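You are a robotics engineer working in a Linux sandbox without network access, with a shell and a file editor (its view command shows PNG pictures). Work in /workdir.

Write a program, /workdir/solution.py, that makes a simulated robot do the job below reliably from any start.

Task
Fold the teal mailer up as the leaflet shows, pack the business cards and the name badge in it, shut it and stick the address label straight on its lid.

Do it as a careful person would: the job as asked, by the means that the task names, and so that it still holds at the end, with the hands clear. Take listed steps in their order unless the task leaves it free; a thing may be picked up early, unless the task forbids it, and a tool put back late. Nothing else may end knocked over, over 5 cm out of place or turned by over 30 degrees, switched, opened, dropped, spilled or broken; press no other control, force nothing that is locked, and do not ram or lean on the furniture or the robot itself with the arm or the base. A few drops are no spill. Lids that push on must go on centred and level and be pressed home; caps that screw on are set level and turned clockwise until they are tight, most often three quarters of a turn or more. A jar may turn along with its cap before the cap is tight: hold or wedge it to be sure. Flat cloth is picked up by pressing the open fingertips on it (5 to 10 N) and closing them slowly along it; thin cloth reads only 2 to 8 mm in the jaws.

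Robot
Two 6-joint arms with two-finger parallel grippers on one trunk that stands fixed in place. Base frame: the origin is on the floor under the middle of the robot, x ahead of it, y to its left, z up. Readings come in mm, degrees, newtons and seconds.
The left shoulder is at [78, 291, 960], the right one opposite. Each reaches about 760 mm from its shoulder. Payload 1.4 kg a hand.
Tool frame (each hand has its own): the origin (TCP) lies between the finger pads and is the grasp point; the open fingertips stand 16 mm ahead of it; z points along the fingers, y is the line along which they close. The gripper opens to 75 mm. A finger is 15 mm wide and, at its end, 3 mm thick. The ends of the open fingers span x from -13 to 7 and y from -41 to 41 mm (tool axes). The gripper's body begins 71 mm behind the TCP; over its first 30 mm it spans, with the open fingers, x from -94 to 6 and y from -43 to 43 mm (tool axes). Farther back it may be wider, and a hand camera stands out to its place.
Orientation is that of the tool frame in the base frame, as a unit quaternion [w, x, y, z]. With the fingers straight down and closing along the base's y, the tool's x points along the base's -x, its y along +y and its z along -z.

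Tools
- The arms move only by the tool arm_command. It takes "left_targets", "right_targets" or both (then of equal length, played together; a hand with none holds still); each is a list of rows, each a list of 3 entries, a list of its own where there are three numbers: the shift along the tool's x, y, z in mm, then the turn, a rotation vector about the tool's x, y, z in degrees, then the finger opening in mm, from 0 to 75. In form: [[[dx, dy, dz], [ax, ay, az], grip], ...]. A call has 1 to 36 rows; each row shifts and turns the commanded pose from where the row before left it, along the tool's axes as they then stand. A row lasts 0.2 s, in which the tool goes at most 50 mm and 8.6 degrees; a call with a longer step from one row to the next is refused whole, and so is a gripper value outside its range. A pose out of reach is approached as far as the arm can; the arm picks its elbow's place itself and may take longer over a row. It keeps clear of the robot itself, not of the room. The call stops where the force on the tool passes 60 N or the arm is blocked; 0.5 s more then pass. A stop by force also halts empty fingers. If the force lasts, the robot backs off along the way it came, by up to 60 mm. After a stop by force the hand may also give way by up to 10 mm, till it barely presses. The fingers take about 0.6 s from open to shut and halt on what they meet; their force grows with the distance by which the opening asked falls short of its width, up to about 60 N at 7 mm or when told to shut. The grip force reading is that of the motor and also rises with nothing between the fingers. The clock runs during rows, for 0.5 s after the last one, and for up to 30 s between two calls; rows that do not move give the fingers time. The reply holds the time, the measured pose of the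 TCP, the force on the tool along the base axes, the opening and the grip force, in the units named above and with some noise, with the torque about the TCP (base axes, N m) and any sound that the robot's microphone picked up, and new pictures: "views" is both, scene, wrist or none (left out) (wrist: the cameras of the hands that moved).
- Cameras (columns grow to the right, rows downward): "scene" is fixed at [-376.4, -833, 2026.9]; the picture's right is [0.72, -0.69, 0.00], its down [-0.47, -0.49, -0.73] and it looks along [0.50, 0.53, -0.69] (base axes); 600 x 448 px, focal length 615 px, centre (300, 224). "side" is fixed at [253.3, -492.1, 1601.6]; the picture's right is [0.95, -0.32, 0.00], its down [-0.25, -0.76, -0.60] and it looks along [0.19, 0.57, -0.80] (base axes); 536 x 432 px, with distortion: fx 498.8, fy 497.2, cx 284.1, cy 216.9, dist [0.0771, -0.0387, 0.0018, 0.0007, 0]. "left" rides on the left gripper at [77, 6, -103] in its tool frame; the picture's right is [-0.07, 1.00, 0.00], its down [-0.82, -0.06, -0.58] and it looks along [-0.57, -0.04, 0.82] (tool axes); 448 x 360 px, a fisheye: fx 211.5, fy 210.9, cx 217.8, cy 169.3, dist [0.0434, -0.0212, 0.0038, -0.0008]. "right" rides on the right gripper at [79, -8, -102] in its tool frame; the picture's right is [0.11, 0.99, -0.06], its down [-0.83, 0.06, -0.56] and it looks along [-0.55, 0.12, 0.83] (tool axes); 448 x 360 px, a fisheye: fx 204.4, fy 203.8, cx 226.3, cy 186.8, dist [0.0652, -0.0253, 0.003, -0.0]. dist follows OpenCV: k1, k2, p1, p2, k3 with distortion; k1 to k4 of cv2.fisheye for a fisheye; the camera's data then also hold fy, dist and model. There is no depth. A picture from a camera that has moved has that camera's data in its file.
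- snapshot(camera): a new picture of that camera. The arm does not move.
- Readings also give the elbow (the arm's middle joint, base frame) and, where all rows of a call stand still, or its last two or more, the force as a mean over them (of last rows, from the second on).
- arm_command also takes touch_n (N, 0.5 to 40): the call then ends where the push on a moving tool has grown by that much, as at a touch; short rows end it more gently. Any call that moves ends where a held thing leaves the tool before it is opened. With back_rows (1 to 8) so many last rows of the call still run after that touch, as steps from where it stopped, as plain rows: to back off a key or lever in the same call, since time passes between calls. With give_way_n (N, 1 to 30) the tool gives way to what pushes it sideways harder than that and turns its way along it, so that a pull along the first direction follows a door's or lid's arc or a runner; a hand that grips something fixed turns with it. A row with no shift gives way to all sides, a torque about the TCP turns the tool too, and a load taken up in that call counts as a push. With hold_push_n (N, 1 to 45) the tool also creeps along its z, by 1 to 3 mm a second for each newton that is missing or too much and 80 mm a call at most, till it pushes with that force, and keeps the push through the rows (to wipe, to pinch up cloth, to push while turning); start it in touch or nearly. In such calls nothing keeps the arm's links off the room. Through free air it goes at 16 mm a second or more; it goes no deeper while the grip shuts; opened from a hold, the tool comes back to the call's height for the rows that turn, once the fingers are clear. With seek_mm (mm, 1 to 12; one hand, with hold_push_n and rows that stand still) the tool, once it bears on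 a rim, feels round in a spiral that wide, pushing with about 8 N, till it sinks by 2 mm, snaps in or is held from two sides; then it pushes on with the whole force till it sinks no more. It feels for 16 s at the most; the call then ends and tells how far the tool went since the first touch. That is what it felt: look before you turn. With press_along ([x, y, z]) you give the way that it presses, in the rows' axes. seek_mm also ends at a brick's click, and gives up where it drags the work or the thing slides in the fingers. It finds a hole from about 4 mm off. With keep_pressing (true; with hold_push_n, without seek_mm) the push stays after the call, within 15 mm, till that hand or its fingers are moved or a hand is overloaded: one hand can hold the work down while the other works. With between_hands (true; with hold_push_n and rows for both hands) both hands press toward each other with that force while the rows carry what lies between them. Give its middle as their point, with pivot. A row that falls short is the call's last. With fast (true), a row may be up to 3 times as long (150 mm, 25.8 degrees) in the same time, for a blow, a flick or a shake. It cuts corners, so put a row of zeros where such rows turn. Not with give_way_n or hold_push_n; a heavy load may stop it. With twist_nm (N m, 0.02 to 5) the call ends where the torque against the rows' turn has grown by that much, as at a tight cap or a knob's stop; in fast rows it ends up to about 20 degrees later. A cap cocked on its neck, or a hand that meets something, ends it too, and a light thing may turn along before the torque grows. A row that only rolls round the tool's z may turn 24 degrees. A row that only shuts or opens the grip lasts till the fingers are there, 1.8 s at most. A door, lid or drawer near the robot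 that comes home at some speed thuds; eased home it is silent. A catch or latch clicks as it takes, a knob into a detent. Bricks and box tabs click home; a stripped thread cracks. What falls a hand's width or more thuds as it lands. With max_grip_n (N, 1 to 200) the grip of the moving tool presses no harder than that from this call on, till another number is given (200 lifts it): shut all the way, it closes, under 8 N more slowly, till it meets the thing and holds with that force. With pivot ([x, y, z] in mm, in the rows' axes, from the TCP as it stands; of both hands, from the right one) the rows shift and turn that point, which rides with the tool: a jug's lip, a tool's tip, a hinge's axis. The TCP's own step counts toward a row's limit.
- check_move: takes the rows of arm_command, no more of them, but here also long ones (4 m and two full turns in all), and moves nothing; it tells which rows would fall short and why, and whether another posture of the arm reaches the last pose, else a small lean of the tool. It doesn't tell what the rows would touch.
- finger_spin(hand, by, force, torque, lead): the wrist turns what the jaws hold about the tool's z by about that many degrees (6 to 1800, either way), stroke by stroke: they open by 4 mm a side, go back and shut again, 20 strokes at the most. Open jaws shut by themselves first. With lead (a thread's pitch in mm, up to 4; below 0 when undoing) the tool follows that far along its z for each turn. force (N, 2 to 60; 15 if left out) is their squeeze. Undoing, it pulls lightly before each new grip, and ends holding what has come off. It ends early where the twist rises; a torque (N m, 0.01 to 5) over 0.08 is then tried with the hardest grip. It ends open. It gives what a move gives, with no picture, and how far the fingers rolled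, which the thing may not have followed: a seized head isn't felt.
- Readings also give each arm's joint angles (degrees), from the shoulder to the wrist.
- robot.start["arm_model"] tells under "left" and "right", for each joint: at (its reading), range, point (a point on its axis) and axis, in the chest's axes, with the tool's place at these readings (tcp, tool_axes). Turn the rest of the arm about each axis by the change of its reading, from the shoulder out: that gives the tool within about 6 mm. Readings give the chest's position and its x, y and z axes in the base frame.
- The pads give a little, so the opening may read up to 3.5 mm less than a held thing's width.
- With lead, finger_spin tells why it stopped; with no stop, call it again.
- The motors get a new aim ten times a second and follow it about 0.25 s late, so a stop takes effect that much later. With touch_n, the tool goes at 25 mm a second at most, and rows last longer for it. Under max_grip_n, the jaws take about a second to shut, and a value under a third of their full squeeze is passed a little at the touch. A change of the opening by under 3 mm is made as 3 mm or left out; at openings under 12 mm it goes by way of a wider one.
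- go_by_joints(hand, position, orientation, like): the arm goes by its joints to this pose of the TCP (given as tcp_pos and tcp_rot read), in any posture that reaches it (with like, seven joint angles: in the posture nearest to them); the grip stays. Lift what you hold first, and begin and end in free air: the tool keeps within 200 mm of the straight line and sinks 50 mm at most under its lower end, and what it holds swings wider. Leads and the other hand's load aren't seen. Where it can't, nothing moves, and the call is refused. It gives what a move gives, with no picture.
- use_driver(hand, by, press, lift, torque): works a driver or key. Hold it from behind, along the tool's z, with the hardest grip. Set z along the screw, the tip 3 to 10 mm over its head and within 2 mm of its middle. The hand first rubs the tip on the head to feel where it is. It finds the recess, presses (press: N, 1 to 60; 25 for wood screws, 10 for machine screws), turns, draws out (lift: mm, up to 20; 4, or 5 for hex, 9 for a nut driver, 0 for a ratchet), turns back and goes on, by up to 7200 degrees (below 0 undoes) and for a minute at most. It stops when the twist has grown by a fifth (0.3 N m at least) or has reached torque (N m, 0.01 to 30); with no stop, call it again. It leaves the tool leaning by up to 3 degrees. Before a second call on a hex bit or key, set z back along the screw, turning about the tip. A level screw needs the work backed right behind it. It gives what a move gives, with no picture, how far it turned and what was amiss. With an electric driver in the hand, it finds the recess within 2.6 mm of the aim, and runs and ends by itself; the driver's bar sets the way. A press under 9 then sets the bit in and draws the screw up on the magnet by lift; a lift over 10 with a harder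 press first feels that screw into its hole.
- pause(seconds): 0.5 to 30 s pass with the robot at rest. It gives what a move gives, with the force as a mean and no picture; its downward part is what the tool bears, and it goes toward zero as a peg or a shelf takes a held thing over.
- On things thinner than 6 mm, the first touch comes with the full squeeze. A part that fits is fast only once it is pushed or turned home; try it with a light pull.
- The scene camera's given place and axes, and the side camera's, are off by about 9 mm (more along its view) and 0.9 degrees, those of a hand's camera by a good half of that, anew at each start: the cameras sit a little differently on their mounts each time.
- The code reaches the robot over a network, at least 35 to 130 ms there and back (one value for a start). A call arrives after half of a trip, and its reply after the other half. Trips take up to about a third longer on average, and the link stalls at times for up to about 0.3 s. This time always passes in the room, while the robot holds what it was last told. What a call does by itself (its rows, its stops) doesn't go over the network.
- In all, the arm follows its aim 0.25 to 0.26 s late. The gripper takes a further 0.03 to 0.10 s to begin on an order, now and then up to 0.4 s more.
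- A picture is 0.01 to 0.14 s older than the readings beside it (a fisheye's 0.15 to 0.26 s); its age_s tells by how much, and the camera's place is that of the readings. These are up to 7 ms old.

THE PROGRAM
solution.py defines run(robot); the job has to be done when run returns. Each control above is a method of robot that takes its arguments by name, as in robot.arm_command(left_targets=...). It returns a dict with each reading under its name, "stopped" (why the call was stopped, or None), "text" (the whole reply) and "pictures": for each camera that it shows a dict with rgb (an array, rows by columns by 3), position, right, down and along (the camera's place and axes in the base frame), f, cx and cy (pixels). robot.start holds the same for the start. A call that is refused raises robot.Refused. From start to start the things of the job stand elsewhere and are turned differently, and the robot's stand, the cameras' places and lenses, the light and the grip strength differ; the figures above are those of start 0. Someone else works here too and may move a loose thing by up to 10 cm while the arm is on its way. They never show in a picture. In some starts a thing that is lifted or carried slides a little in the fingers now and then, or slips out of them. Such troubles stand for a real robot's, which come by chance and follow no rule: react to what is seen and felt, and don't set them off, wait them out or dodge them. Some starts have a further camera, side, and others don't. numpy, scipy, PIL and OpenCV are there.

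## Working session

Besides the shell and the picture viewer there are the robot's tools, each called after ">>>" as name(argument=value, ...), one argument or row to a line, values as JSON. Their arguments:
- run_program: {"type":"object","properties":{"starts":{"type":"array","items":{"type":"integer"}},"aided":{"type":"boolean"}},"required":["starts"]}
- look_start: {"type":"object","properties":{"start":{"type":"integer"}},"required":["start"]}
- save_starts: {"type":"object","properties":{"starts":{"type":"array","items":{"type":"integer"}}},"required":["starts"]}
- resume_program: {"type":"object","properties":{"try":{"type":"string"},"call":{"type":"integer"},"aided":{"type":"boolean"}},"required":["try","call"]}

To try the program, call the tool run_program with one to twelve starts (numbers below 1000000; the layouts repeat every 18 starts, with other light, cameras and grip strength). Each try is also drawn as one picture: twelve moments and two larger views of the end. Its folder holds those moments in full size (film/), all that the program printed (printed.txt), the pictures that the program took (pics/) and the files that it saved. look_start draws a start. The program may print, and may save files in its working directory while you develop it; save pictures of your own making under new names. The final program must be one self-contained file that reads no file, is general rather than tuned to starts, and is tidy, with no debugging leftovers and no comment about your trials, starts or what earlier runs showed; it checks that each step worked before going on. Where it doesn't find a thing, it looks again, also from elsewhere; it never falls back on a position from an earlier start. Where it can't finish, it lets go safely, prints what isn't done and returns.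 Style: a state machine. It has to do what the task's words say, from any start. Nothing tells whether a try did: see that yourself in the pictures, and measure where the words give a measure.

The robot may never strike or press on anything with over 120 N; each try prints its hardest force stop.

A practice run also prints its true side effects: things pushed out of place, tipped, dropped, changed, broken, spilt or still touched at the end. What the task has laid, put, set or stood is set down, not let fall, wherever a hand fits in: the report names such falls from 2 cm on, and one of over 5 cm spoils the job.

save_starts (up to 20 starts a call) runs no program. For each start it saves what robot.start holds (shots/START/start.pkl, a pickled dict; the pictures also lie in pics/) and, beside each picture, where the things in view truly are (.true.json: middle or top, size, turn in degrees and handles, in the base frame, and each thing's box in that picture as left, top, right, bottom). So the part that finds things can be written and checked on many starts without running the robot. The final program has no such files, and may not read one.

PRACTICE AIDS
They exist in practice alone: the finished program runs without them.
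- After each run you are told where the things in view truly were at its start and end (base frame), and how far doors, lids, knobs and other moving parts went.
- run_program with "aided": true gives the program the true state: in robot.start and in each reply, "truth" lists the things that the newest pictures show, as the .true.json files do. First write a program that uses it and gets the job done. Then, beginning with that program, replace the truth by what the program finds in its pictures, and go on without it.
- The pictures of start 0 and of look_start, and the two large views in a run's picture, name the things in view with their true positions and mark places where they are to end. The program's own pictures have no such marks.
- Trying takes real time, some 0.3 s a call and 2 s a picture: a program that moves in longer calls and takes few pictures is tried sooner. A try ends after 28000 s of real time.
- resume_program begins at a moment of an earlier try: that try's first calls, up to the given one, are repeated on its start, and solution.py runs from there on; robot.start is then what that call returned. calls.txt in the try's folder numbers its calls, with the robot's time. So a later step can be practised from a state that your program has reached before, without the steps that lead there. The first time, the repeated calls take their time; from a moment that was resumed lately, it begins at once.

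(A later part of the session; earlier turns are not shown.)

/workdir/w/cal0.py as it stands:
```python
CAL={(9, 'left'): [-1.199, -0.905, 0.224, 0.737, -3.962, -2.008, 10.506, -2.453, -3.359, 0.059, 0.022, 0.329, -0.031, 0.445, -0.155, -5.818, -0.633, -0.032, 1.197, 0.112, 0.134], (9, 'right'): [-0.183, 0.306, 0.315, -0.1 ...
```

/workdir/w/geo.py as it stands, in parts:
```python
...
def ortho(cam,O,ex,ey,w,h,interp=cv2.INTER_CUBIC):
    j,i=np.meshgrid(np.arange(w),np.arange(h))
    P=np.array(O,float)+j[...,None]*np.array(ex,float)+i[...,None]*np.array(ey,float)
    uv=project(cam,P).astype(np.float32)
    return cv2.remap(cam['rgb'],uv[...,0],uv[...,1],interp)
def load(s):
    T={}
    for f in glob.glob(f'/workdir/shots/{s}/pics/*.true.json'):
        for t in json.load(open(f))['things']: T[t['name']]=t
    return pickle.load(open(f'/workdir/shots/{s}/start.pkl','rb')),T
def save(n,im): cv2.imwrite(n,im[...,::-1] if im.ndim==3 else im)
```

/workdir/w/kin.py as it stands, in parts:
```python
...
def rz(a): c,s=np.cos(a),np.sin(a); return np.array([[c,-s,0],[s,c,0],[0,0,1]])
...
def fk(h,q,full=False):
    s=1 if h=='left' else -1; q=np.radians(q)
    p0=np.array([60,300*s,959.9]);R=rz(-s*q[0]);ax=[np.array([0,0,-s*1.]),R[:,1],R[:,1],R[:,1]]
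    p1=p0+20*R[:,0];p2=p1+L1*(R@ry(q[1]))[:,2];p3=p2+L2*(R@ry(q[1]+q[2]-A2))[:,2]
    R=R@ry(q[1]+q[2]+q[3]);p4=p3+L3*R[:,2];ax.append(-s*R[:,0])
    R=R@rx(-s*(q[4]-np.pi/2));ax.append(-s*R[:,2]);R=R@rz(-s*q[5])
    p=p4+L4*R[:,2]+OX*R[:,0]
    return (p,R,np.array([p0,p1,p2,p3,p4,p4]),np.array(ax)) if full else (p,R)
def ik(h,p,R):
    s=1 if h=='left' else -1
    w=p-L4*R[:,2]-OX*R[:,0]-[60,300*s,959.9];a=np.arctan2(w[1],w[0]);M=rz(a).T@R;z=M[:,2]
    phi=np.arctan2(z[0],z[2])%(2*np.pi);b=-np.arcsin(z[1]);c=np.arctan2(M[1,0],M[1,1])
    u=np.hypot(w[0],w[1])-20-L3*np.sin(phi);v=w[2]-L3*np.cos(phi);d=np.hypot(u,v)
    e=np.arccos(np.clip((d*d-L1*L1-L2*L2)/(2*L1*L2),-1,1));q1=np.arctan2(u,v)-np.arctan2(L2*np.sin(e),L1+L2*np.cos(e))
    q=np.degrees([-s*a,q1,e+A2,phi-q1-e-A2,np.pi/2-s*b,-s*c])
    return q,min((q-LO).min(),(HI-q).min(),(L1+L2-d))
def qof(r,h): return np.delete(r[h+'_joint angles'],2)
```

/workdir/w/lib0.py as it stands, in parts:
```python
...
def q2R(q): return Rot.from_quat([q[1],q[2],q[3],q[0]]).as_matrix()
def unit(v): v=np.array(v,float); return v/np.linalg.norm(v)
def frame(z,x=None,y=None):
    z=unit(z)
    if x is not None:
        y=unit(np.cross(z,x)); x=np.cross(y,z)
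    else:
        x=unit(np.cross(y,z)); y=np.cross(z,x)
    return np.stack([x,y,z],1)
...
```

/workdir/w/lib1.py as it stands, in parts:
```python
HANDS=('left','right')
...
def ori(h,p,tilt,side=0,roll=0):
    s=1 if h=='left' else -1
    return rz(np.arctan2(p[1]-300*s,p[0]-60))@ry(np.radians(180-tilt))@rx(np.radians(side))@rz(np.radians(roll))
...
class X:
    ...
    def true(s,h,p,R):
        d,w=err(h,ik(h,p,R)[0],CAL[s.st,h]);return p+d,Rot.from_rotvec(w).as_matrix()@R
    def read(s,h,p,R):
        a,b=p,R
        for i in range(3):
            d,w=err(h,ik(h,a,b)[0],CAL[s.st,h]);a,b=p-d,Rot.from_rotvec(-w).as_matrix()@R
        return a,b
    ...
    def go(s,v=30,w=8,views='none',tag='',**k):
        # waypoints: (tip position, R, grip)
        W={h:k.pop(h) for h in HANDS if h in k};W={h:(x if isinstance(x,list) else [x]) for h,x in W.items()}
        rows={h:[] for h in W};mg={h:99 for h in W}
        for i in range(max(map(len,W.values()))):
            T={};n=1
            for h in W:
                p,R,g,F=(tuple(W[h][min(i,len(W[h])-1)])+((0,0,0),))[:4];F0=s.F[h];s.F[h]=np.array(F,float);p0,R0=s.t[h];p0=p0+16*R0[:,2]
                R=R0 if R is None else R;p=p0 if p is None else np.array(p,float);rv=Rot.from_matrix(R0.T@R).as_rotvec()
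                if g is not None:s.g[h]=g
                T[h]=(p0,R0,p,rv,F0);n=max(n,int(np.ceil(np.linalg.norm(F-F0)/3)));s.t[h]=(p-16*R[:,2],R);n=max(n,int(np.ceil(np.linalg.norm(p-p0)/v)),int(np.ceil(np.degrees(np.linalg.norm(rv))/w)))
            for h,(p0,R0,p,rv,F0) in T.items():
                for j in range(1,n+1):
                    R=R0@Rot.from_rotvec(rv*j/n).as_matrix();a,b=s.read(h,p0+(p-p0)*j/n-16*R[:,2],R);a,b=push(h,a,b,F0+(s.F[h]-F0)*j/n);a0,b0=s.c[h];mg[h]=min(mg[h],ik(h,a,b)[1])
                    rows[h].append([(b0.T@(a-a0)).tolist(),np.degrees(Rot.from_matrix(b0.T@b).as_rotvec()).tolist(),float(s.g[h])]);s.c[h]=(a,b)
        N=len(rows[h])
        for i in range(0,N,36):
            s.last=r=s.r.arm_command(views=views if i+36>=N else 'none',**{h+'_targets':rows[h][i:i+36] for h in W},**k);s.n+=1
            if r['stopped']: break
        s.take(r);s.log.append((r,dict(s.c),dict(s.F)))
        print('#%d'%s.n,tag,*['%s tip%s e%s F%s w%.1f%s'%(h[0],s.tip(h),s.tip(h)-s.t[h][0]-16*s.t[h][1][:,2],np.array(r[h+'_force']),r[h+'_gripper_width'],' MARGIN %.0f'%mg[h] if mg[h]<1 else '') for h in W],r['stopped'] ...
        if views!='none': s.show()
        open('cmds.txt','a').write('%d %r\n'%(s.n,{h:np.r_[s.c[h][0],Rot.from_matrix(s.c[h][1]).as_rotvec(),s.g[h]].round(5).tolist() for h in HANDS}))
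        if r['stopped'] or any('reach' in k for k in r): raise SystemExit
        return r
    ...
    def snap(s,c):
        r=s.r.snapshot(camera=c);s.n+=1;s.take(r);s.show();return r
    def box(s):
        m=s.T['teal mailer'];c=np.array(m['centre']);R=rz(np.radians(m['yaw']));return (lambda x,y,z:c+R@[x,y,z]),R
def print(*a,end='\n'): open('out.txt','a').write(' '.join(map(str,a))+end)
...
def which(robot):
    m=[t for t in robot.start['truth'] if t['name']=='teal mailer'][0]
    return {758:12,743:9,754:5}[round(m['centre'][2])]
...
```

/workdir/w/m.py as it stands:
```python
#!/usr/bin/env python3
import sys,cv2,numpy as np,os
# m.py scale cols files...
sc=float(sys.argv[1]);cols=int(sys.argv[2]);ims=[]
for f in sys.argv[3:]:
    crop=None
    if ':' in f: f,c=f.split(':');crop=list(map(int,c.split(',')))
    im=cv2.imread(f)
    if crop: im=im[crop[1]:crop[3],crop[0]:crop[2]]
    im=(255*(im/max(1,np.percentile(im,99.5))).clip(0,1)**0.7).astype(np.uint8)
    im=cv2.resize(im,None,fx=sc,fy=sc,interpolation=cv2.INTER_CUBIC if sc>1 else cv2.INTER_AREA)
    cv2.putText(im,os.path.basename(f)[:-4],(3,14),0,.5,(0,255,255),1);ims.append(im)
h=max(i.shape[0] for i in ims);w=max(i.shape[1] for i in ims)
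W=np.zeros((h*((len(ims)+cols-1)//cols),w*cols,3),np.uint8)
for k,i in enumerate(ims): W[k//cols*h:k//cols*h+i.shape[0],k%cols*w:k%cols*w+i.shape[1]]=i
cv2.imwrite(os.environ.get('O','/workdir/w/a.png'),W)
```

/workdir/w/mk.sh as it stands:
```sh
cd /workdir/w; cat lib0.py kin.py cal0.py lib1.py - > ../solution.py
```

```bash
cd /workdir; cat runs/013*/out.txt
```

```text
#1  l tip[300.3 218.6 929.5] e[ 0.3 -1.4 -0.5] F[ 0.7 -1.   0.1] w75.0 r tip[ 298.6 -250.8  930.8] e[-1.4 -0.8  0.8] F[-0.4 -1.1  0. ] w75.0 
#2  r tip[428.9 -89.  789.3] e[-0.2 -0.3  1.3] F[-3.  -0.9 -0.3] w75.0 
#3  r tip[429.4 -89.1 760.8] e[ 0.3 -0.3  0.8] F[-0.1  0.4  3.4] w74.9 
#4  r tip[394.7 -90.9 763.5] e[17.4  2.3  3.5] F[ 4.8 -0.1  3.8] w74.8  M 405 -21 758 -88 0 
#5  r tip[392.  -96.  759.3] e[-2.6 -5.  -4.2] F[-1.5  1.2 12.7] w74.9 
#6  l tip[321.2  39.  796.9] e[-0.9  2.9  4.8] F[ 0.5 -0.2 -0.9] w75.0  M 403 -22 758 -88 0 
#7  l tip[326.   44.4 773.8] e[ 5.9  9.3 21.7] F[-5.5  7.5 12.3] w74.7  M 403 -24 758 -87 0 
#8  l tip[331.   46.2 773.3] e[-1.1 10.6 21.2] F[-7.7  6.2  9.8] w74.8  M 404 -25 758 -88 0 
#9  l tip[331.5  46.4 773.7] e[-2.5 10.8  6.6] F[-5.7  4.1  5.9] w74.6  M 404 -25 758 -88 0 
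#10  l tip[344.5  43.8 780.8] e[ 4.6  8.  -0.3] F[-0.9  1.  -1.6] w74.9  M 404 -25 758 -88 0 
#11  l tip[353.5  43.3 791. ] e[ 4.5  7.2 -2.1] F[ 0.2 -0.5 -0.9] w74.9  M 405 -25 758 -88 0 
#12  l tip[367.1  39.6 802.2] e[ 6.   3.1 -0.1] F[-1.1  0.9 -0.8] w75.0  M 405 -25 758 -88 0 
#13  l tip[315.4  33.8 813.8] e[ 1.9 -1.1 -2.5] F[ 0.6 -0.9 -1. ] w75.0  M 405 -25 758 -88 0 
#14  l tip[380.8  34.4 810.3] e[-4.2 -3.   3.2] F[-2.   2.4  2. ] w75.0  M 405 -25 758 -88 0 
#15  l tip[325.2  33.9 805.2] e[ 0.1 -1.4 -1.9] F[ 1.2 -1.5 -0.9] w75.0  M 405 -25 758 -88 0 
#16  l tip[381.5  35.7 809.7] e[-18.5  -2.2   2.6] F[-5.6  4.   4.6] w75.0  M 405 -25 758 -88 0 
#17  l tip[326.1  32.4 805.9] e[ 1.  -2.9 -1.2] F[ 0.8 -0.2 -0.3] w75.0  M 405 -25 758 -88 0 
#18  l tip[392.3  35.7 811.1] e[-22.7  -2.8   4. ] F[-7.3  4.   4.5] w75.0  M 407 -26 758 -89 0 
#19  l tip[325.6  33.6 805.7] e[ 0.5 -1.7 -1.4] F[ 0.2 -0.4 -0.9] w75.0  M 407 -26 758 -89 0 
#20  l tip[400.6  34.1 811.4] e[-29.4  -4.9   4.3] F[-8.8  2.7  5.9] w75.0  M 409 -26 758 -90 0 
#21  l tip[324.7  34.6 807.3] e[-0.4 -0.7  0.2] F[ 1.2 -1.   0.2] w75.0  M 409 -26 758 -89 0 
#22  l tip[404.7  33.4 811.1] e[-40.3  -6.1   4. ] F[-10.3   3.5   4.7] w75.0  M 412 -27 758 -91 0 
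#23  l tip[401.6  34.3 813.1] e[76.5 -1.   6. ] F[-3.5  1.4  3.2] w75.0  left hand out of reach, approached as far as the arm can: row 5 (row 5: the arm would meet the other arm; short by 9.0 mm and 0.0 degrees) M 412 -27 758 -91 0 
ABORT
```

```bash
cd /workdir; ls runs/013*/film runs/013*/pics | tr '\n' ' '; python3 w/m.py 2.2 3 runs/013*/film/04*:130,0,460,330 runs/013*/film/11*:130,0,460,330 runs/013*/pics/007_left.png:100,100,380,360
```

```text
runs/013_start12/film: 00_0s.png 01_5s.png 02_10s.png 03_17s.png 04_23s.png 05_27s.png 06_33s.png 07_40s.png 08_47s.png 09_52s.png 10_61s.png 11_63s.png  runs/013_start12/pics: 000_left.json 000_left.png 000_right.json 000_right.png 000_scene.json 000_scene.png 000_side.json 000_side.png 005_right.json 005_right.png 008_left.json 008_left.png 009_left.json 009_left.png 009_scene.json 009_scene.png 010_left.json 010_left.png 011_left.json 011_left.png 012_left.json 012_left.png 013_left.json 013_left.png 015_left.json 015_left.png 016_left.json 016_left.png 016_scene.json 016_scene.png 017_left.json 017_left.png 018_left.json 018_left.png 020_left.json 020_left.png 021_left.json 021_left.png 023_left.json 023_left.png 024_left.json 024_left.png 026_left.json 026_left.png 028_left.json 028_left.png 029_left.json 029_left.png 031_left.json 031_left.png [ WARN:0@0.010] global loadsave.cpp:275 findDecoder imread_('runs/013*/film/04*'): can't open/read file: check file path/integrity
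Traceback (most recent call last):
  File "/workdir/w/m.py", line 9, in <module>
    if crop: im=im[crop[1]:crop[3],crop[0]:crop[2]]
                ~~^^^^^^^^^^^^^^^^^^^^^^^^^^^^^^^^^
TypeError: 'NoneType' object is not subscriptable
```

View /workdir/w/a.png

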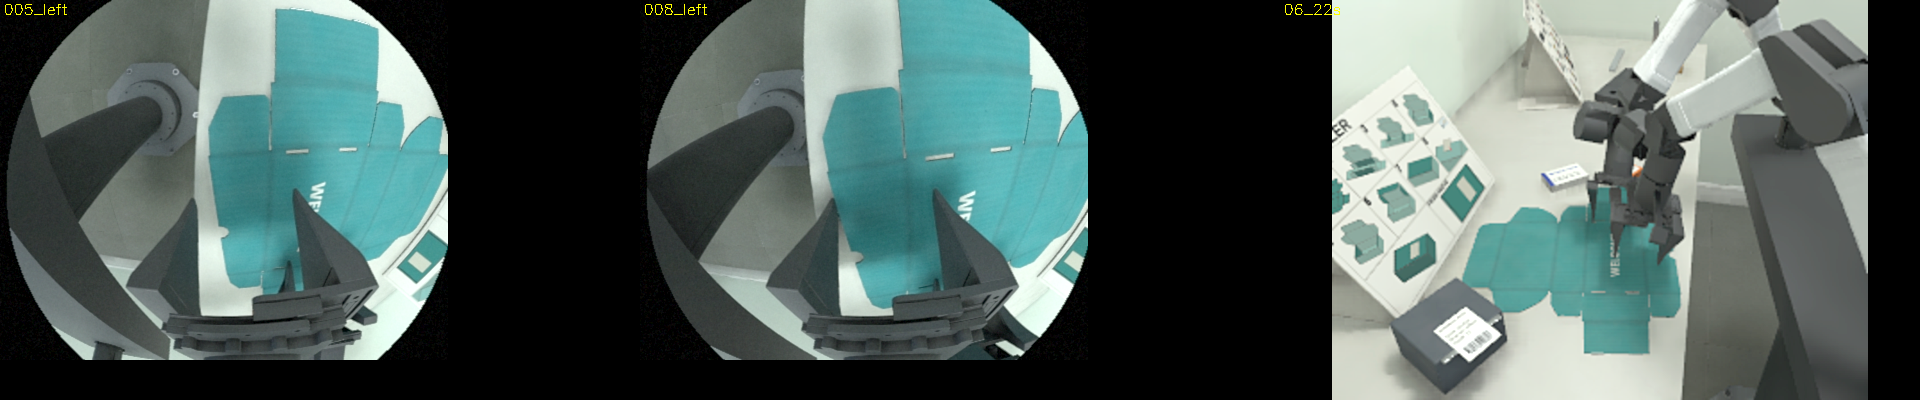

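```bash
cd /workdir/w; sed -i 's/^import sys,cv2/import glob,sys,cv2/; s/im=cv2.imread(f)/f=sorted(glob.glob(f))[0];im=cv2.imread(f)/' m.py; cd ..; python3 w/m.py 2.2 3 'runs/013*/film/04*:130,0,460,330' 'runs/013*/film/11*:130,0,460,330' 'runs/013*/pics/008_left.png:100,100,380,360'; ls runs/002*/pics | tr '\n' ' '
```

```text
000_left.json 000_left.png 000_right.json 000_right.png 000_scene.json 000_scene.png 000_side.json 000_side.png 001_left.json 001_left.png 001_scene.json 001_scene.png 002_left.json 002_left.png 002_scene.json 002_scene.png 003_left.json 003_left.png 004_left.json 004_left.png 005_left.json 005_left.png 005_scene.json 005_scene.png 006_left.json 006_left.png 006_right.json 006_right.png 006_scene.json 006_scene.png 007_left.json 007_left.png 007_right.json 007_right.png 007_scene.json 007_scene.png 008_left.json 008_left.png 008_right.json 008_right.png 008_scene.json 008_scene.png 009_left.json 009_left.png 009_right.json 009_right.png 009_scene.json 009_scene.png 010_side.json 010_side.png 
```

View /workdir/w/a.png

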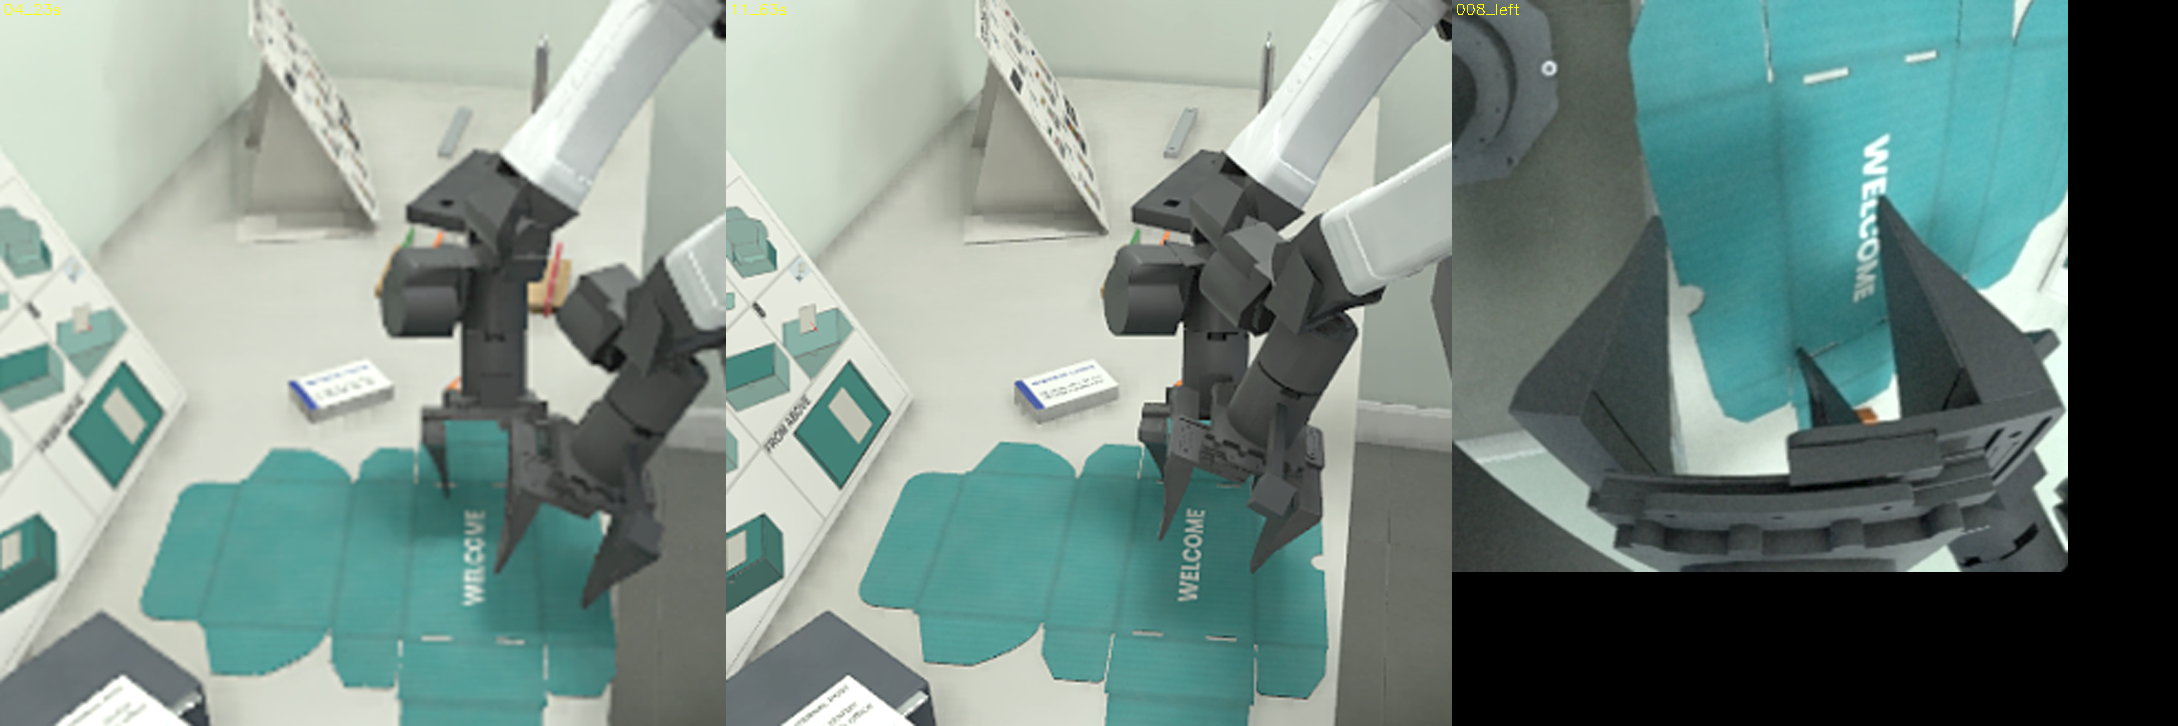

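```bash
cd /workdir/w; sh mk.sh <<'E'
def main(robot):
    b=X(robot,12);c=robot.start['pictures']['scene'];C=np.array(c['position']);al=np.array(c['along'])
    m=C+400*al;z=unit(np.array([1,0,0])-al*al[0]);out=[]
    b.go(right=([200,-450,950],ori('right',[200,-450],10),75))
    for R,g in((frame(z,y=-al),75),(frame(z,x=al),75),(frame(z,x=al),0),(frame(z,y=al),0)):
        p=m+z*90+R[:,0]*30
        if ik('left',p,R)[1]<3: print('skip',ik('left',p,R));continue
        b.go(left=(p,R,g));r=b.go(left=[(p,R,g)]*4,views='scene');out.append((r['pictures']['scene'],b.true('left',np.array(r['left_tcp_pos']),q2R(r['left_tcp_rot'])),qof(r,'left')))
    pickle.dump((robot.start,out),open('hand.pkl','wb'))
E
```

```text
(no output)
```

>>> run_program(
  starts=[12],
  aided=true,
)

```text
start 12: the program ran to its end; ended at 14 s after 7 calls; force stops 0; side effects: none; picture: runs/014_start12/film.png
truly, at the start (base frame, mm): teal mailer middle [423.0, -19.0, 758.0], turned -85.0 degrees; business cards middle [555.0, -256.0, 767.0], turned -146.0 degrees; teal mailer inside top [427.0, -19.0, 759.0], turned -85.0 degrees; name badge middle [410.0, -282.0, 765.0], turned 55.0 degrees; address label middle [616.0, 239.0, 833.0], turned -124.0 degrees; name slat middle [331.0, -508.0, 774.0], turned -96.0 degrees; name slat middle [369.0, -512.0, 774.0], turned -96.0 degrees; teal mailer left front ear middle [331.0, 96.0, 758.0], turned to -0.0 degrees (shut 90.0, open 0.0); name slat middle [407.0, -516.0, 774.0], turned -96.0 degrees; teal mailer front wall middle [340.0, -26.0, 758.0], turned to 0.0 degrees (shut 90.0, open 0.0); slat holder middle [426.0, -518.0, 764.0], turned -96.0 degrees; name slat middle [445.0, -520.0, 774.0], turned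 -96.0 degrees; teal mailer left outer wall middle [412.0, 111.0, 758.0], turned to 0.0 degrees (shut 90.0, open 0.0); teal mailer left wall top middle [409.0, 142.0, 758.0], turned to 0.0 degrees (shut 90.0, open 0.0); teal mailer left inner wall middle [407.0, 172.0, 758.0], turned to 0.0 degrees (shut 90.0, open 0.0); name slat middle [483.0, -525.0, 774.0], turned -96.0 degrees
truly, at the end (base frame, mm): teal mailer middle [423.0, -19.0, 758.0], turned -85.0 degrees; business cards middle [555.0, -256.0, 767.0], turned -146.0 degrees; teal mailer inside top [427.0, -19.0, 759.0], turned -85.0 degrees; name badge middle [410.0, -282.0, 765.0], turned 55.0 degrees; address label middle [616.0, 239.0, 833.0], turned -124.0 degrees; name slat middle [331.0, -508.0, 774.0], turned -96.0 degrees; name slat middle [369.0, -512.0, 774.0], turned -96.0 degrees; name slat middle [407.0, -516.0, 774.0], turned -96.0 degrees; slat holder middle [426.0, -518.0, 764.0], turned -96.0 degrees; name slat middle [445.0, -520.0, 774.0], turned -96.0 degrees; name slat middle [483.0, -525.0, 774.0], turned -96.0 degrees; label feeder middle [652.0, 214.0, 795.0], turned -124.0 degrees; name slat middle [521.0, -529.0, 774.0], turned -96.0 degrees; teal mailer right front ear middle [352.0, -148.0, 758.0], turned to -0.0 degrees (shut 90.0, open 0.0); teal mailer right inner wall middle [440.0, -210.0, 758.0], turned to 0.0 degrees (shut 90.0, open 0.0); teal mailer left inner wall middle [407.0, 172.0, 758.0], turned to 0.0 degrees (shut 90.0, open 0.0)
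truly, parts that move: teal mailer left front ear turns from 90 (shut) to 0 (open) degrees: -0 at the start, -0 to -0 on the way, -0 at the end; teal mailer front wall turns from 90 (shut) to 0 (open) degrees: 0 at the start, 0 to 0 on the way, 0 at the end; teal mailer left outer wall turns from 90 (shut) to 0 (open) degrees: 0 at the start, 0 to 0 on the way, 0 at the end; teal mailer left wall top turns from 90 (shut) to 0 (open) degrees: 0 at the start, 0 to 0 on the way, 0 at the end; teal mailer left inner wall turns from 90 (shut) to 0 (open) degrees: 0 at the start, 0 to 0 on the way, 0 at the end; teal mailer right front ear turns from 90 (shut) to 0 (open) degrees: -0 at the start, -0 to -0 on the way, -0 at the end; teal mailer right inner wall turns from 90 (shut) to 0 (open) degrees: 0 at the start, 0 to 0 on the way, 0 at the end
```

```bash
cd /workdir/w; cat ../runs/014*/out.txt | cut -c1-150; cat > t9.py <<'E'
from geo import *
st,out=pickle.load(open(glob.glob('../runs/014*/hand.pkl')[0],'rb'));ims=[]
for c,(p,R),q in out:
    al=np.array(c['along']);k=0 if abs(al@R[:,0])<.5 else 1;s=2.5
    O=p+R[:,2]*-280+R[:,k]*-120-(R[:,0]*0 if k else 0)
    im=ortho(c,O,R[:,2]/s,R[:,k]/s,int(310*s),int(240*s));im=(255*(im/255.)**.55).astype(np.uint8)
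    for v in range(-280,30,20): cv2.line(im,(int((v+280)*s),0),(int((v+280)*s),600),(255,0,0) if v==0 else (120,160,255),1);cv2.putText(im,str(v),(int((v+280)*s),12),0,.4,(255,0,0))
    for v in range(-120,120,20): cv2.line(im,(0,int((v+120)*s)),(800,int((v+120)*s)),(255,0,0) if v==0 else (120,160,255),1);cv2.putText(im,str(v),(0,int((v+120)*s)),0,.4,(255,0,0))
    ims.append(im);print(q,R.T@(np.array(c['position'])-p))
while len(ims)<4: ims.append(ims[0]*0)
save('a.png',np.vstack([np.hstack(ims[:2]),np.hstack(ims[2:])]))
E
python3 t9.py
```

```text
#1  r tip[ 199.3 -451.3  950.8] e[-0.7 -1.3  0.8] F[ 0.3 -0.8  1. ] w75.0 
#2  l tip[ 521.1  352.1 1114.9] e[ 0.  -1.3  1.3] F[-0.4 -0.4 -0.2] w75.0 
#3  l tip[ 521.   352.2 1114.9] e[-0.1 -1.2  1.3] F[-0.3 -0.2  0.3] w75.0  M 423 -19 758 -85 0 
#4  l tip[ 524.1  310.7 1122. ] e[ 0.6 -0.8  2.3] F[ 0.4 -0.2  0.5] w75.0 
#5  l tip[ 524.1  310.7 1122.2] e[ 0.6 -0.8  2.5] F[-0.4 -0.5  1.1] w75.0  M 423 -19 758 -85 0 
#6  l tip[ 524.1  309.9 1122.4] e[ 0.6 -1.7  2.6] F[0.4 0.9 0. ] w0.0 
#7  l tip[ 524.   310.6 1121.9] e[ 0.5 -0.9  2.1] F[0.2 0.5 0.4] w0.0  M 423 -19 758 -85 0 
skip (array([ -6.4,  -5.4, 134.5, -41.9,  87.3, 143.5]), np.float64(-25.458928667774927))
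[ -4.7 -11.  132.7 -34.2  89.  -33.2] [-30.10082085 399.96305616 -74.19483813]
[ -8.9 -10.4 132.8 -35.3  84.6  56.5] [-429.067465      2.81445428  -75.18518097]
[ -8.9 -10.4 133.  -35.5  84.6  56.5] [-429.42650885    2.62854156  -74.74863652]
```

View /workdir/w/a.png

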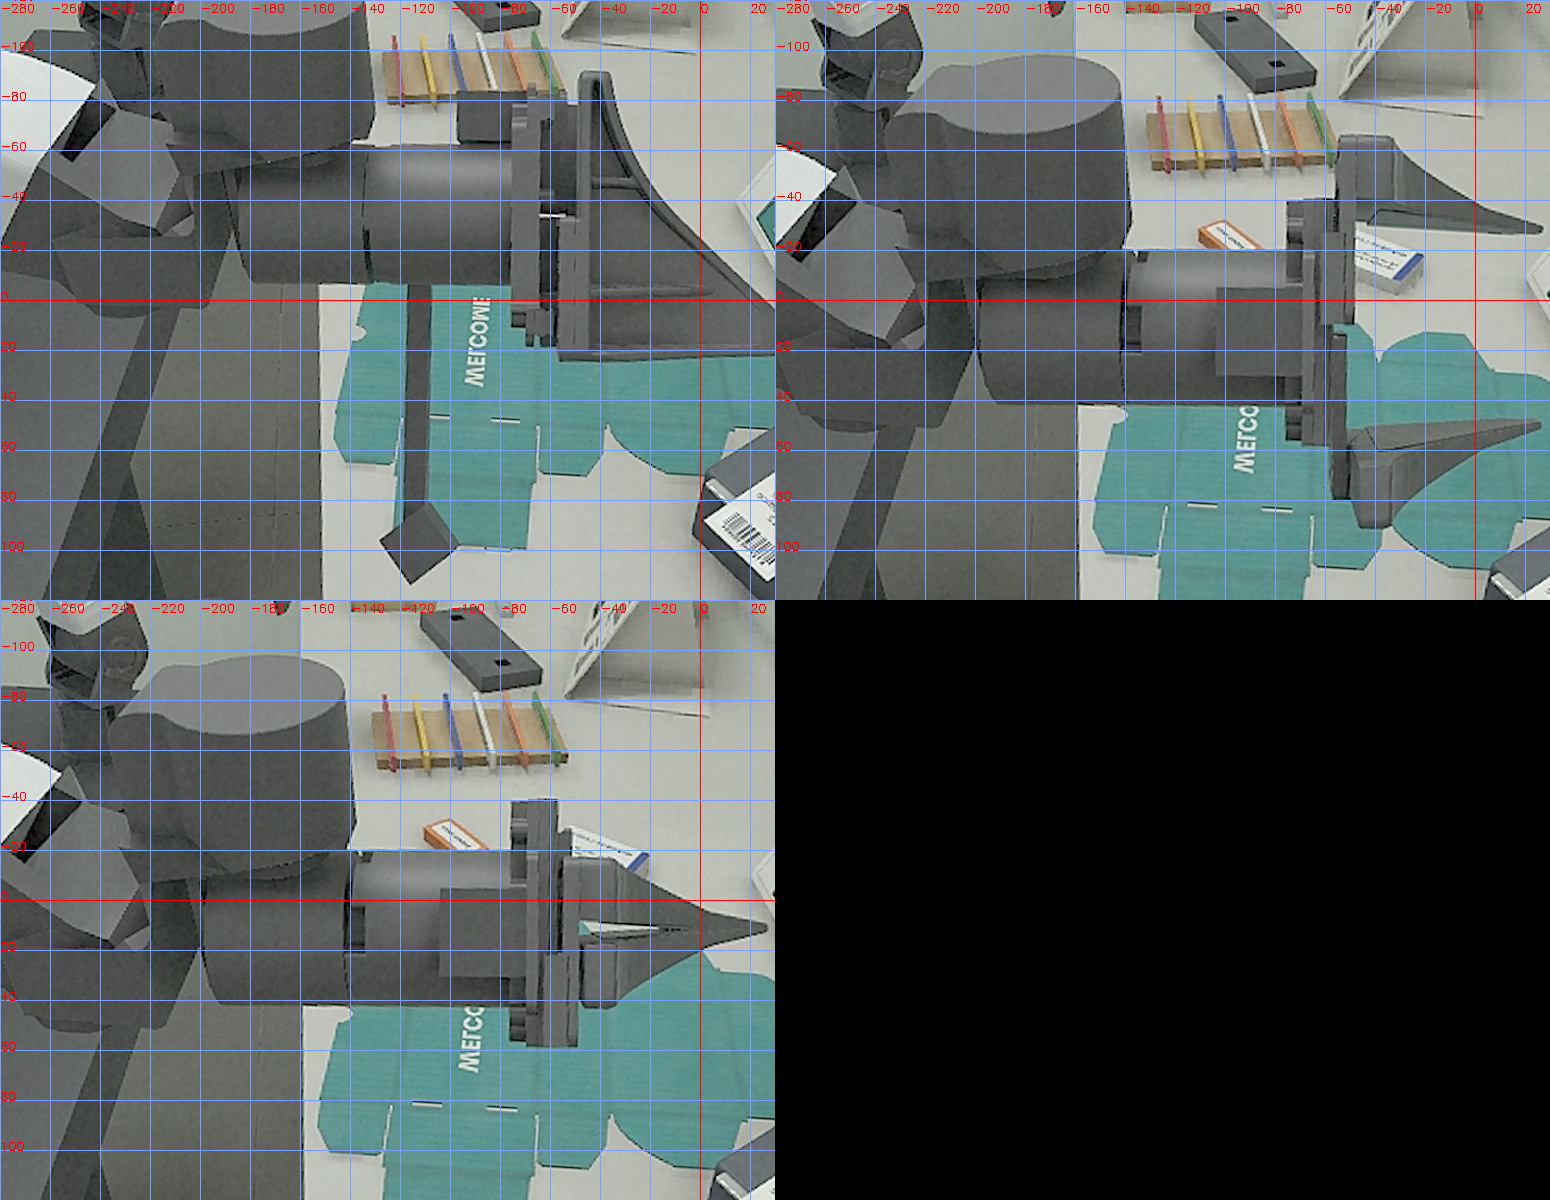

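```bash
cd /workdir/w; cat > body.py <<'E'
def spheres(h,q,g):
    p,R,P,A=fk(h,q,True);s=1 if h=='left' else -1
    S=[(-44,0,z,30) for z in(-100,-125,-150,-175)]+[(x,y,-73,15) for x in(-80,-55,-30,-5) for y in(-36,-12,12,36)]+[(-78,0,-95,16)]+[(x,0,-122,7) for x in(0,15,30,45,60)]+[(86,0,-120,19)]
    for k in(-1,1): S+=[(x,k*(g/2+t),z,r) for x,t,z,r in((2,1,12,4),(-2,2,3,7),(-16,3,-9,8),(-1,3,-10,8),(-28,6,-22,10),(-4,6,-25,10),(-42,12,-38,14),(-8,13,-45,15),(-62,14,-50,13),(-83,14,-54,13))]
    S=np.array(S,float);S[:,:3]=p+S[:,:3]@R.T
    a=s*A[4];u=unit(P[4]-P[3])
    W=[np.r_[P[4]-8*u+a*d,42] for d in(45,65)]+[np.r_[P[3],48],np.r_[P[3]+a*50+u*20,36]]+[np.r_[P[3]+(P[2]-P[3])*t,42] for t in(.2,.4,.6,.8,1)]
    return np.vstack([S,W])
def gap(a,b): return (np.linalg.norm(a[:,None,:3]-b[None,:,:3],axis=2)-a[:,None,3]-b[None,:,3]).min()
E
sed -i 's/kin.py cal0.py/kin.py body.py cal0.py/' mk.sh
python3 - <<'E'
s=open('lib1.py').read()
s=s.replace("""        print('#%d'%s.n,tag,""","""        gp=gap(*[spheres(h,qof(r,h),r[h+'_gripper_width']) for h in HANDS])
        print('#%d'%s.n,tag+('gap%.0f'%gp if gp<15 else ''),""")
open('lib1.py','w').write(s)
E
sh mk.sh <<'E'
def main(robot):
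    st=which(robot);b=X(robot,st);P,MR=b.box()
    b.go(right=([300,-250,930],ori('right',[300,-250],10),0),left=([300,220,930],ori('left',[260,220],10),0))
    R=MR@frame([0,0,-1],x=[0,-1,0])
    two=lambda L,**k:b.go(left=[(P(-185,y,z),R,0,(0,0,-f)) for y,z,f in L],right=[(P(185,y,z),R,0,(0,0,-f)) for y,z,f in L],**k)
    two([(66,40,0)]);two([(66,-1,0),(66,-1,2)],v=5)
    two([(30,-1,2)],v=5,views='wrist');two([(0,-1,2)],v=5,views='wrist');two([(15,-1,0),(20,50,0)],v=10,views='wrist');P,MR=b.box()
    Rr=MR@frame([-.7,0,-1],x=[1,0,0])
    b.go(right=(P(85,5,30),Rr,60))
    b.go(right=[(P(85,5,2),Rr,60),(None,None,60,(0,0,-14))],v=4)
    go=lambda w,**k:b.go(left=w,**k)
    le=np.tan(np.radians(25))
    Rl=MR@frame([.2,le,-1],y=[0,1,le]);Rl=Rl if Rl[:,0]@MR[:,0]<0 else Rl@rz(np.pi);g=75;o=MR@unit([0,1,le])*g/2+Rl[:,2]*24;x=-75
    go((P(x,-135,40)+o,Rl,g),views='wrist');P,MR=b.box()
    go([(P(x,-135,20)+o,Rl,g),(P(x,-125,0)+o,Rl,g)],v=6,views='both')
    def arc(a,r=58,f=0,t=0):
        c,s=np.cos(np.radians(a)),np.sin(np.radians(a));return (P(x,-55-r*c,r*s)+o,Rl,g,MR@(0,f*c+t*s,-f*s+t*c))
    go(arc(0,58,2),v=4,views='wrist')
    for a in(15,30,45,60): go(arc(a,58,2,a/30),v=4,views='wrist')
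    go(arc(40,100),views='both',v=5)
    for y in(-60,-45,-30,-15,0):
        go((P(x,y,55)+o,Rl,g),views='wrist',v=5)
        go((P(x,-120,55)+o,Rl,75),views='wrist',v=8)
    robot.pause(seconds=30);b.snap('left')
E
cat > t10.py <<'E'
import sys,glob;sys.path.insert(0,'..')
from solution import *
for r,c,F in pickle.load(open(glob.glob('../runs/013*/log.pkl')[0],'rb')): sys.stdout.write('%.0f '%gap(*[spheres(h,qof(r,h),r[h+'_gripper_width']) for h in HANDS]))
E
python3 t10.py
```

```text
314 214 229 227 230 2 -2 -1 -1 -1 -0 2 14 3 3 1 3 -4 4 -9 6 -9 -9 
```

>>> run_program(
  starts=[12],
  aided=true,
)

```text
start 12: the program ran to its end; ended at 103 s after 28 calls; force stops 0; side effects: post box is still touched; post box right side is still touched; picture: runs/015_start12/film.png
truly, at the start (base frame, mm): teal mailer middle [423.0, -19.0, 758.0], turned -85.0 degrees; business cards middle [555.0, -256.0, 767.0], turned -146.0 degrees; teal mailer inside top [427.0, -19.0, 759.0], turned -85.0 degrees; name badge middle [410.0, -282.0, 765.0], turned 55.0 degrees; address label middle [616.0, 239.0, 833.0], turned -124.0 degrees; name slat middle [331.0, -508.0, 774.0], turned -96.0 degrees; name slat middle [369.0, -512.0, 774.0], turned -96.0 degrees; teal mailer left front ear middle [331.0, 96.0, 758.0], turned to -0.0 degrees (shut 90.0, open 0.0); name slat middle [407.0, -516.0, 774.0], turned -96.0 degrees; teal mailer front wall middle [340.0, -26.0, 758.0], turned to 0.0 degrees (shut 90.0, open 0.0); slat holder middle [426.0, -518.0, 764.0], turned -96.0 degrees; name slat middle [445.0, -520.0, 774.0], turned -96.0 degrees; teal mailer left outer wall middle [412.0, 111.0, 758.0], turned to 0.0 degrees (shut 90.0, open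 0.0); teal mailer left wall top middle [409.0, 142.0, 758.0], turned to 0.0 degrees (shut 90.0, open 0.0); teal mailer left inner wall middle [407.0, 172.0, 758.0], turned to 0.0 degrees (shut 90.0, open 0.0); name slat middle [483.0, -525.0, 774.0], turned -96.0 degrees
truly, at the end (base frame, mm): teal mailer middle [392.0, -15.0, 758.0], turned -90.0 degrees; business cards middle [555.0, -256.0, 767.0], turned -146.0 degrees; teal mailer inside top [396.0, -15.0, 759.0], turned -90.0 degrees; name badge middle [410.0, -283.0, 765.0], turned 55.0 degrees; address label middle [616.0, 239.0, 833.0], turned -124.0 degrees; teal mailer right outer wall middle [392.0, -145.0, 758.0], turned to 0.0 degrees (shut 90.0, open 0.0); teal mailer right wall top middle [392.0, -177.0, 758.0], turned to 0.1 degrees (shut 90.0, open 0.0); teal mailer right back ear middle [474.0, -138.0, 759.0], turned to 0.5 degrees (shut 90.0, open 0.0); teal mailer front wall middle [308.0, -15.0, 758.0], turned to 0.2 degrees (shut 90.0, open 0.0); teal mailer left front ear middle [310.0, 107.0, 759.0], turned to 0.4 degrees (shut 90.0, open 0.0); teal mailer right inner wall middle [392.0, -207.0, 758.0], turned to 0.0 degrees (shut 90.0, open 0.0); teal mailer right front ear middle [310.0, -138.0, 759.0], turned to 0.5 degrees (shut 90.0, open 0.0); teal mailer back wall middle [476.0, -15.0, 758.0], turned to -0.0 degrees (shut 90.0, open 0.0); teal mailer left outer wall middle [392.0, 115.0, 758.0], turned to -0.0 degrees (shut 90.0, open 0.0); teal mailer left wall top middle [392.0, 146.0, 758.0], turned to 0.0 degrees (shut 90.0, open 0.0); teal mailer right lid wing middle [560.0, -130.0, 759.0], turned to 0.9 degrees (shut 90.0, open 0.0)
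truly, parts that move: teal mailer left front ear turns from 90 (shut) to 0 (open) degrees: -0 at the start, -0 to 0.4 on the way, 0.4 at the end; teal mailer front wall turns from 90 (shut) to 0 (open) degrees: 0 at the start, 0 to 11.9 on the way, 0.2 at the end; teal mailer left outer wall turns from 90 (shut) to 0 (open) degrees: 0 at the start, 0 to 0 on the way, -0 at the end; teal mailer left wall top turns from 90 (shut) to 0 (open) degrees: 0 at the start, 0 to 0 on the way, 0 at the end; teal mailer left inner wall turns from 90 (shut) to 0 (open) degrees: 0 at the start, 0 to 0 on the way, 0 at the end; teal mailer right front ear turns from 90 (shut) to 0 (open) degrees: -0 at the start, -0 to 8.2 on the way, 0.5 at the end; teal mailer right inner wall turns from 90 (shut) to 0 (open) degrees: 0 at the start, 0 to 0 on the way, 0 at the end; teal mailer right wall top turns from 90 (shut) to 0 (open) degrees: 0 at the start, 0 to 0.1 on the way, 0.1 at the end
```

```bash
cd /workdir; cat runs/015*/out.txt
```

```text
#1  l tip[299.6 218.1 929.5] e[-0.4 -1.9 -0.5] F[ 0.4 -0.4 -1.4] w0.0 r tip[ 298.9 -251.2  931.4] e[-1.1 -1.2  1.4] F[-2.  -1.2 -1.4] w0.0 
#2  l tip[472.1 170.  798.8] e[-0.5 -1.   0.8] F[-2.8  1.2 -0.7] w0.0 r tip[ 506.3 -197.3  800.2] e[1.4 0.2 2.2] F[-4.9 -1.4 -0.3] w0.0 
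#3  l tip[471.5 170.5 754.7] e[-1.1 -0.5 -2.3] F[-0.4  0.7  5.8] w0.0 r tip[ 505.5 -199.8  757.3] e[ 0.7 -2.3  0.3] F[-4.4 -0.7  1.7] w0.0 
#4  l tip[454.8 168.  756. ] e[18.   0.1 -1. ] F[4.7 0.5 1.7] w0.0 r tip[ 494.2 -199.6  758.4] e[25.2  1.1  1.4] F[3.6 0.6 3.8] w0.0  M 420 -20 758 -84 0 
#5  l tip[425.2 167.2 756. ] e[18.3  1.9 -1. ] F[4.1 0.  2. ] w0.0 r tip[ 470.  -201.3  758. ] e[30.9  2.   1. ] F[3.8 0.6 2.4] w0.0  M 392 -22 758 -83 0 
#6  l tip[424.8 167.  803.7] e[-2.  -0.  -4.3] F[-0.4 -0.7 -1.3] w0.0 r tip[ 457.1 -204.6  802.9] e[-1.9 -3.1 -5.1] F[ 0.4 -0.9 -0.9] w0.0  M 381 -21 758 -84 0 
#7  r tip[ 394.8 -105.8  785.1] e[-0.  -0.8 -2.9] F[-1.9 -0.3  0.7] w59.8 
#8  r tip[ 397.1 -109.2  759.8] e[ 2.2 -4.2 -0.2] F[-0.5 -0.4 15.5] w59.8 
#9  l tip[279.6  39.2 791.5] e[-3.5 -0.6 -0.9] F[ 0.4 -0.9  0.1] w74.7  M 381 -21 758 -84 0 
#10  l tip[292.   38.9 754.9] e[-1.1 -2.   2.4] F[0.  0.8 1.1] w74.7  M 381 -21 758 -84 0 
#11  l tip[307.5  39.5 754.8] e[ 2.5 -2.6  2.4] F[-0.4 -0.7  0.2] w74.7  M 381 -21 758 -84 0 
#12  l tip[308.1  39.7 765.3] e[ 1.2 -2.6 -2.2] F[-0.7  0.5 -1.2] w74.7  M 382 -21 760 -84 1 fw=7 rbe=1 rfe=1 row=1
#13  l tip[309.6  39.6 776.2] e[-3.1 -3.4 -5.2] F[-2.3 -0.4 -1.5] w74.8  M 382 -21 765 -84 4 fw=11 rbe=4 rfe=3 row=4
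#14  l tip[318.4  48.  785.7] e[-3.5  4.1 -7.8] F[-2.3  0.8 -2.2] w74.8  M 388 -18 772 -88 8 bw=1 fw=10 rbe=7 rfe=7 row=8
#15  l tip[323.3  51.1 790.5] e[-10.5   5.9 -12.2] F[-2.7  0.7 -1.7] w74.9  M 391 -17 774 -89 9 bw=1 fw=12 rbe=9 rfe=8 row=9
#16  l tip[286.9  38.4 814.4] e[ 0.5 -1.7 -2.3] F[ 0.9 -0.9 -0.5] w74.7  M 392 -15 758 -90 0 rbe=1 rfe=1 rlw=1
#17  l tip[355.6  49.2 807.3] e[-2.1  1.6 -0.1] F[-0.4 -0.8 -0.7] w74.7  M 392 -15 758 -90 0 rbe=1 rfe=1
#18  l tip[297.8  39.7 805.2] e[-0.2 -1.7 -2.3] F[ 1.  -1.1  0. ] w74.7  M 392 -15 758 -90 0 rbe=1 rfe=1 rlw=1
#19  l tip[371.   48.9 806.9] e[-1.6 -0.4 -0.6] F[-0.1  0.8 -0.1] w74.7  M 392 -15 758 -90 0 rbe=1 rfe=1
#20  l tip[298.5  40.2 804.6] e[ 0.5 -1.2 -2.9] F[ 0.4 -0.6 -0.2] w74.7  M 392 -15 758 -90 0 rbe=1 rfe=1 rlw=1
#21  l tip[386.6  49.6 808.4] e[-0.9 -1.1  0.9] F[-0.1 -0.1  0.5] w74.7  M 392 -15 758 -90 0 rbe=1 rfe=1
#22  l tip[299.5  38.9 805.2] e[ 1.5 -2.5 -2.3] F[ 1.7 -1.7  0.6] w74.7  M 392 -15 758 -90 0 rbe=1 rfe=1 rlw=1
#23  l tip[402.5  51.2 808.1] e[ 0.  -1.1  0.6] F[-0.7  0.5  0.3] w74.7  M 392 -15 758 -90 0 rbe=1 rfe=1
#24  l tip[301.1  39.6 805.6] e[ 3.1 -1.8 -1.8] F[ 1.4 -1.  -0.2] w74.7  M 392 -15 758 -90 0 rbe=1 rfe=1 rlw=1
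#25  l tip[418.3  51.4 806.7] e[ 1.  -2.5 -0.7] F[-0.7  1.  -0.2] w74.7  M 392 -15 758 -90 0 rbe=1 rfe=1
#26  l tip[300.1  39.7 804.3] e[ 2.1 -1.6 -3.2] F[ 1.1 -1.  -1.1] w74.7  M 392 -15 758 -90 0 rbe=1 rfe=1 rlw=1
 M 392 -15 758 -90 0 rlw=1
```

```bash
cd /workdir/w; cat > pre.txt <<'E'
def pre(robot):
    st=which(robot);b=X(robot,st);P,MR=b.box()
    b.go(right=([300,-250,930],ori('right',[300,-250],10),0),left=([300,220,930],ori('left',[260,220],10),0))
    R=MR@frame([0,0,-1],x=[0,-1,0])
    two=lambda L,**k:b.go(left=[(P(-185,y,z),R,0,(0,0,-f)) for y,z,f in L],right=[(P(185,y,z),R,0,(0,0,-f)) for y,z,f in L],**k)
    two([(66,40,0)]);two([(66,-1,0),(66,-1,2)],v=5)
    two([(0,-1,2)],v=5);two([(15,-1,0),(20,50,0)],v=10,views='wrist')
    b.go(right=([400,-280,900],ori('right',[400,-280],10),0))
    return b
E
(cat pre.txt; cat <<'E'
def main(robot):
    b=pre(robot);P,MR=b.box()
    go=lambda w,**k:b.go(left=w,**k)
    x=-50;D=25
    def pose(a,t,g,out=0,up=0):
        c,s=np.cos(np.radians(a)),np.sin(np.radians(a));z=np.array([0,np.sin(np.radians(t)),-np.cos(np.radians(t))]);n=np.array([0,-z[2],z[1]])
        return (P(*(np.array([x,-55-58*c-out,58*s+up])+D*z+n*g/2)),MR@frame(z,x=[-1,0,0]),g)
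    go(pose(0,30,60,15,50));go([pose(0,30,60,15),pose(0,30,55,2)],v=8,views='wrist')
    for g in(40,30,20,10,0): go(pose(60-np.degrees(np.arctan2(g,D)),30,g),v=5,views='both')
    a0=60
    for a in(60,75,90,105,120,135):
        r=go([pose(k,90-k,0) for k in np.linspace(a0,a,6)]+[pose(a,90-a,0)]*2,v=8,views='both');print('   T',r['left_torque'])
        p,R,_=pose(a,90-a,0);go([(p,R,75)]*6,views='wrist');a0=b.T['teal mailer front wall']['now']
        if a==105: robot.pause(seconds=30);b.snap('left')
        P,MR=b.box();p,R,_=pose(a0,90-a0,0);go([(p,R,75)]+[(p,R,0)]*4)
E
) | sh mk.sh
```

```text
(no output)
```

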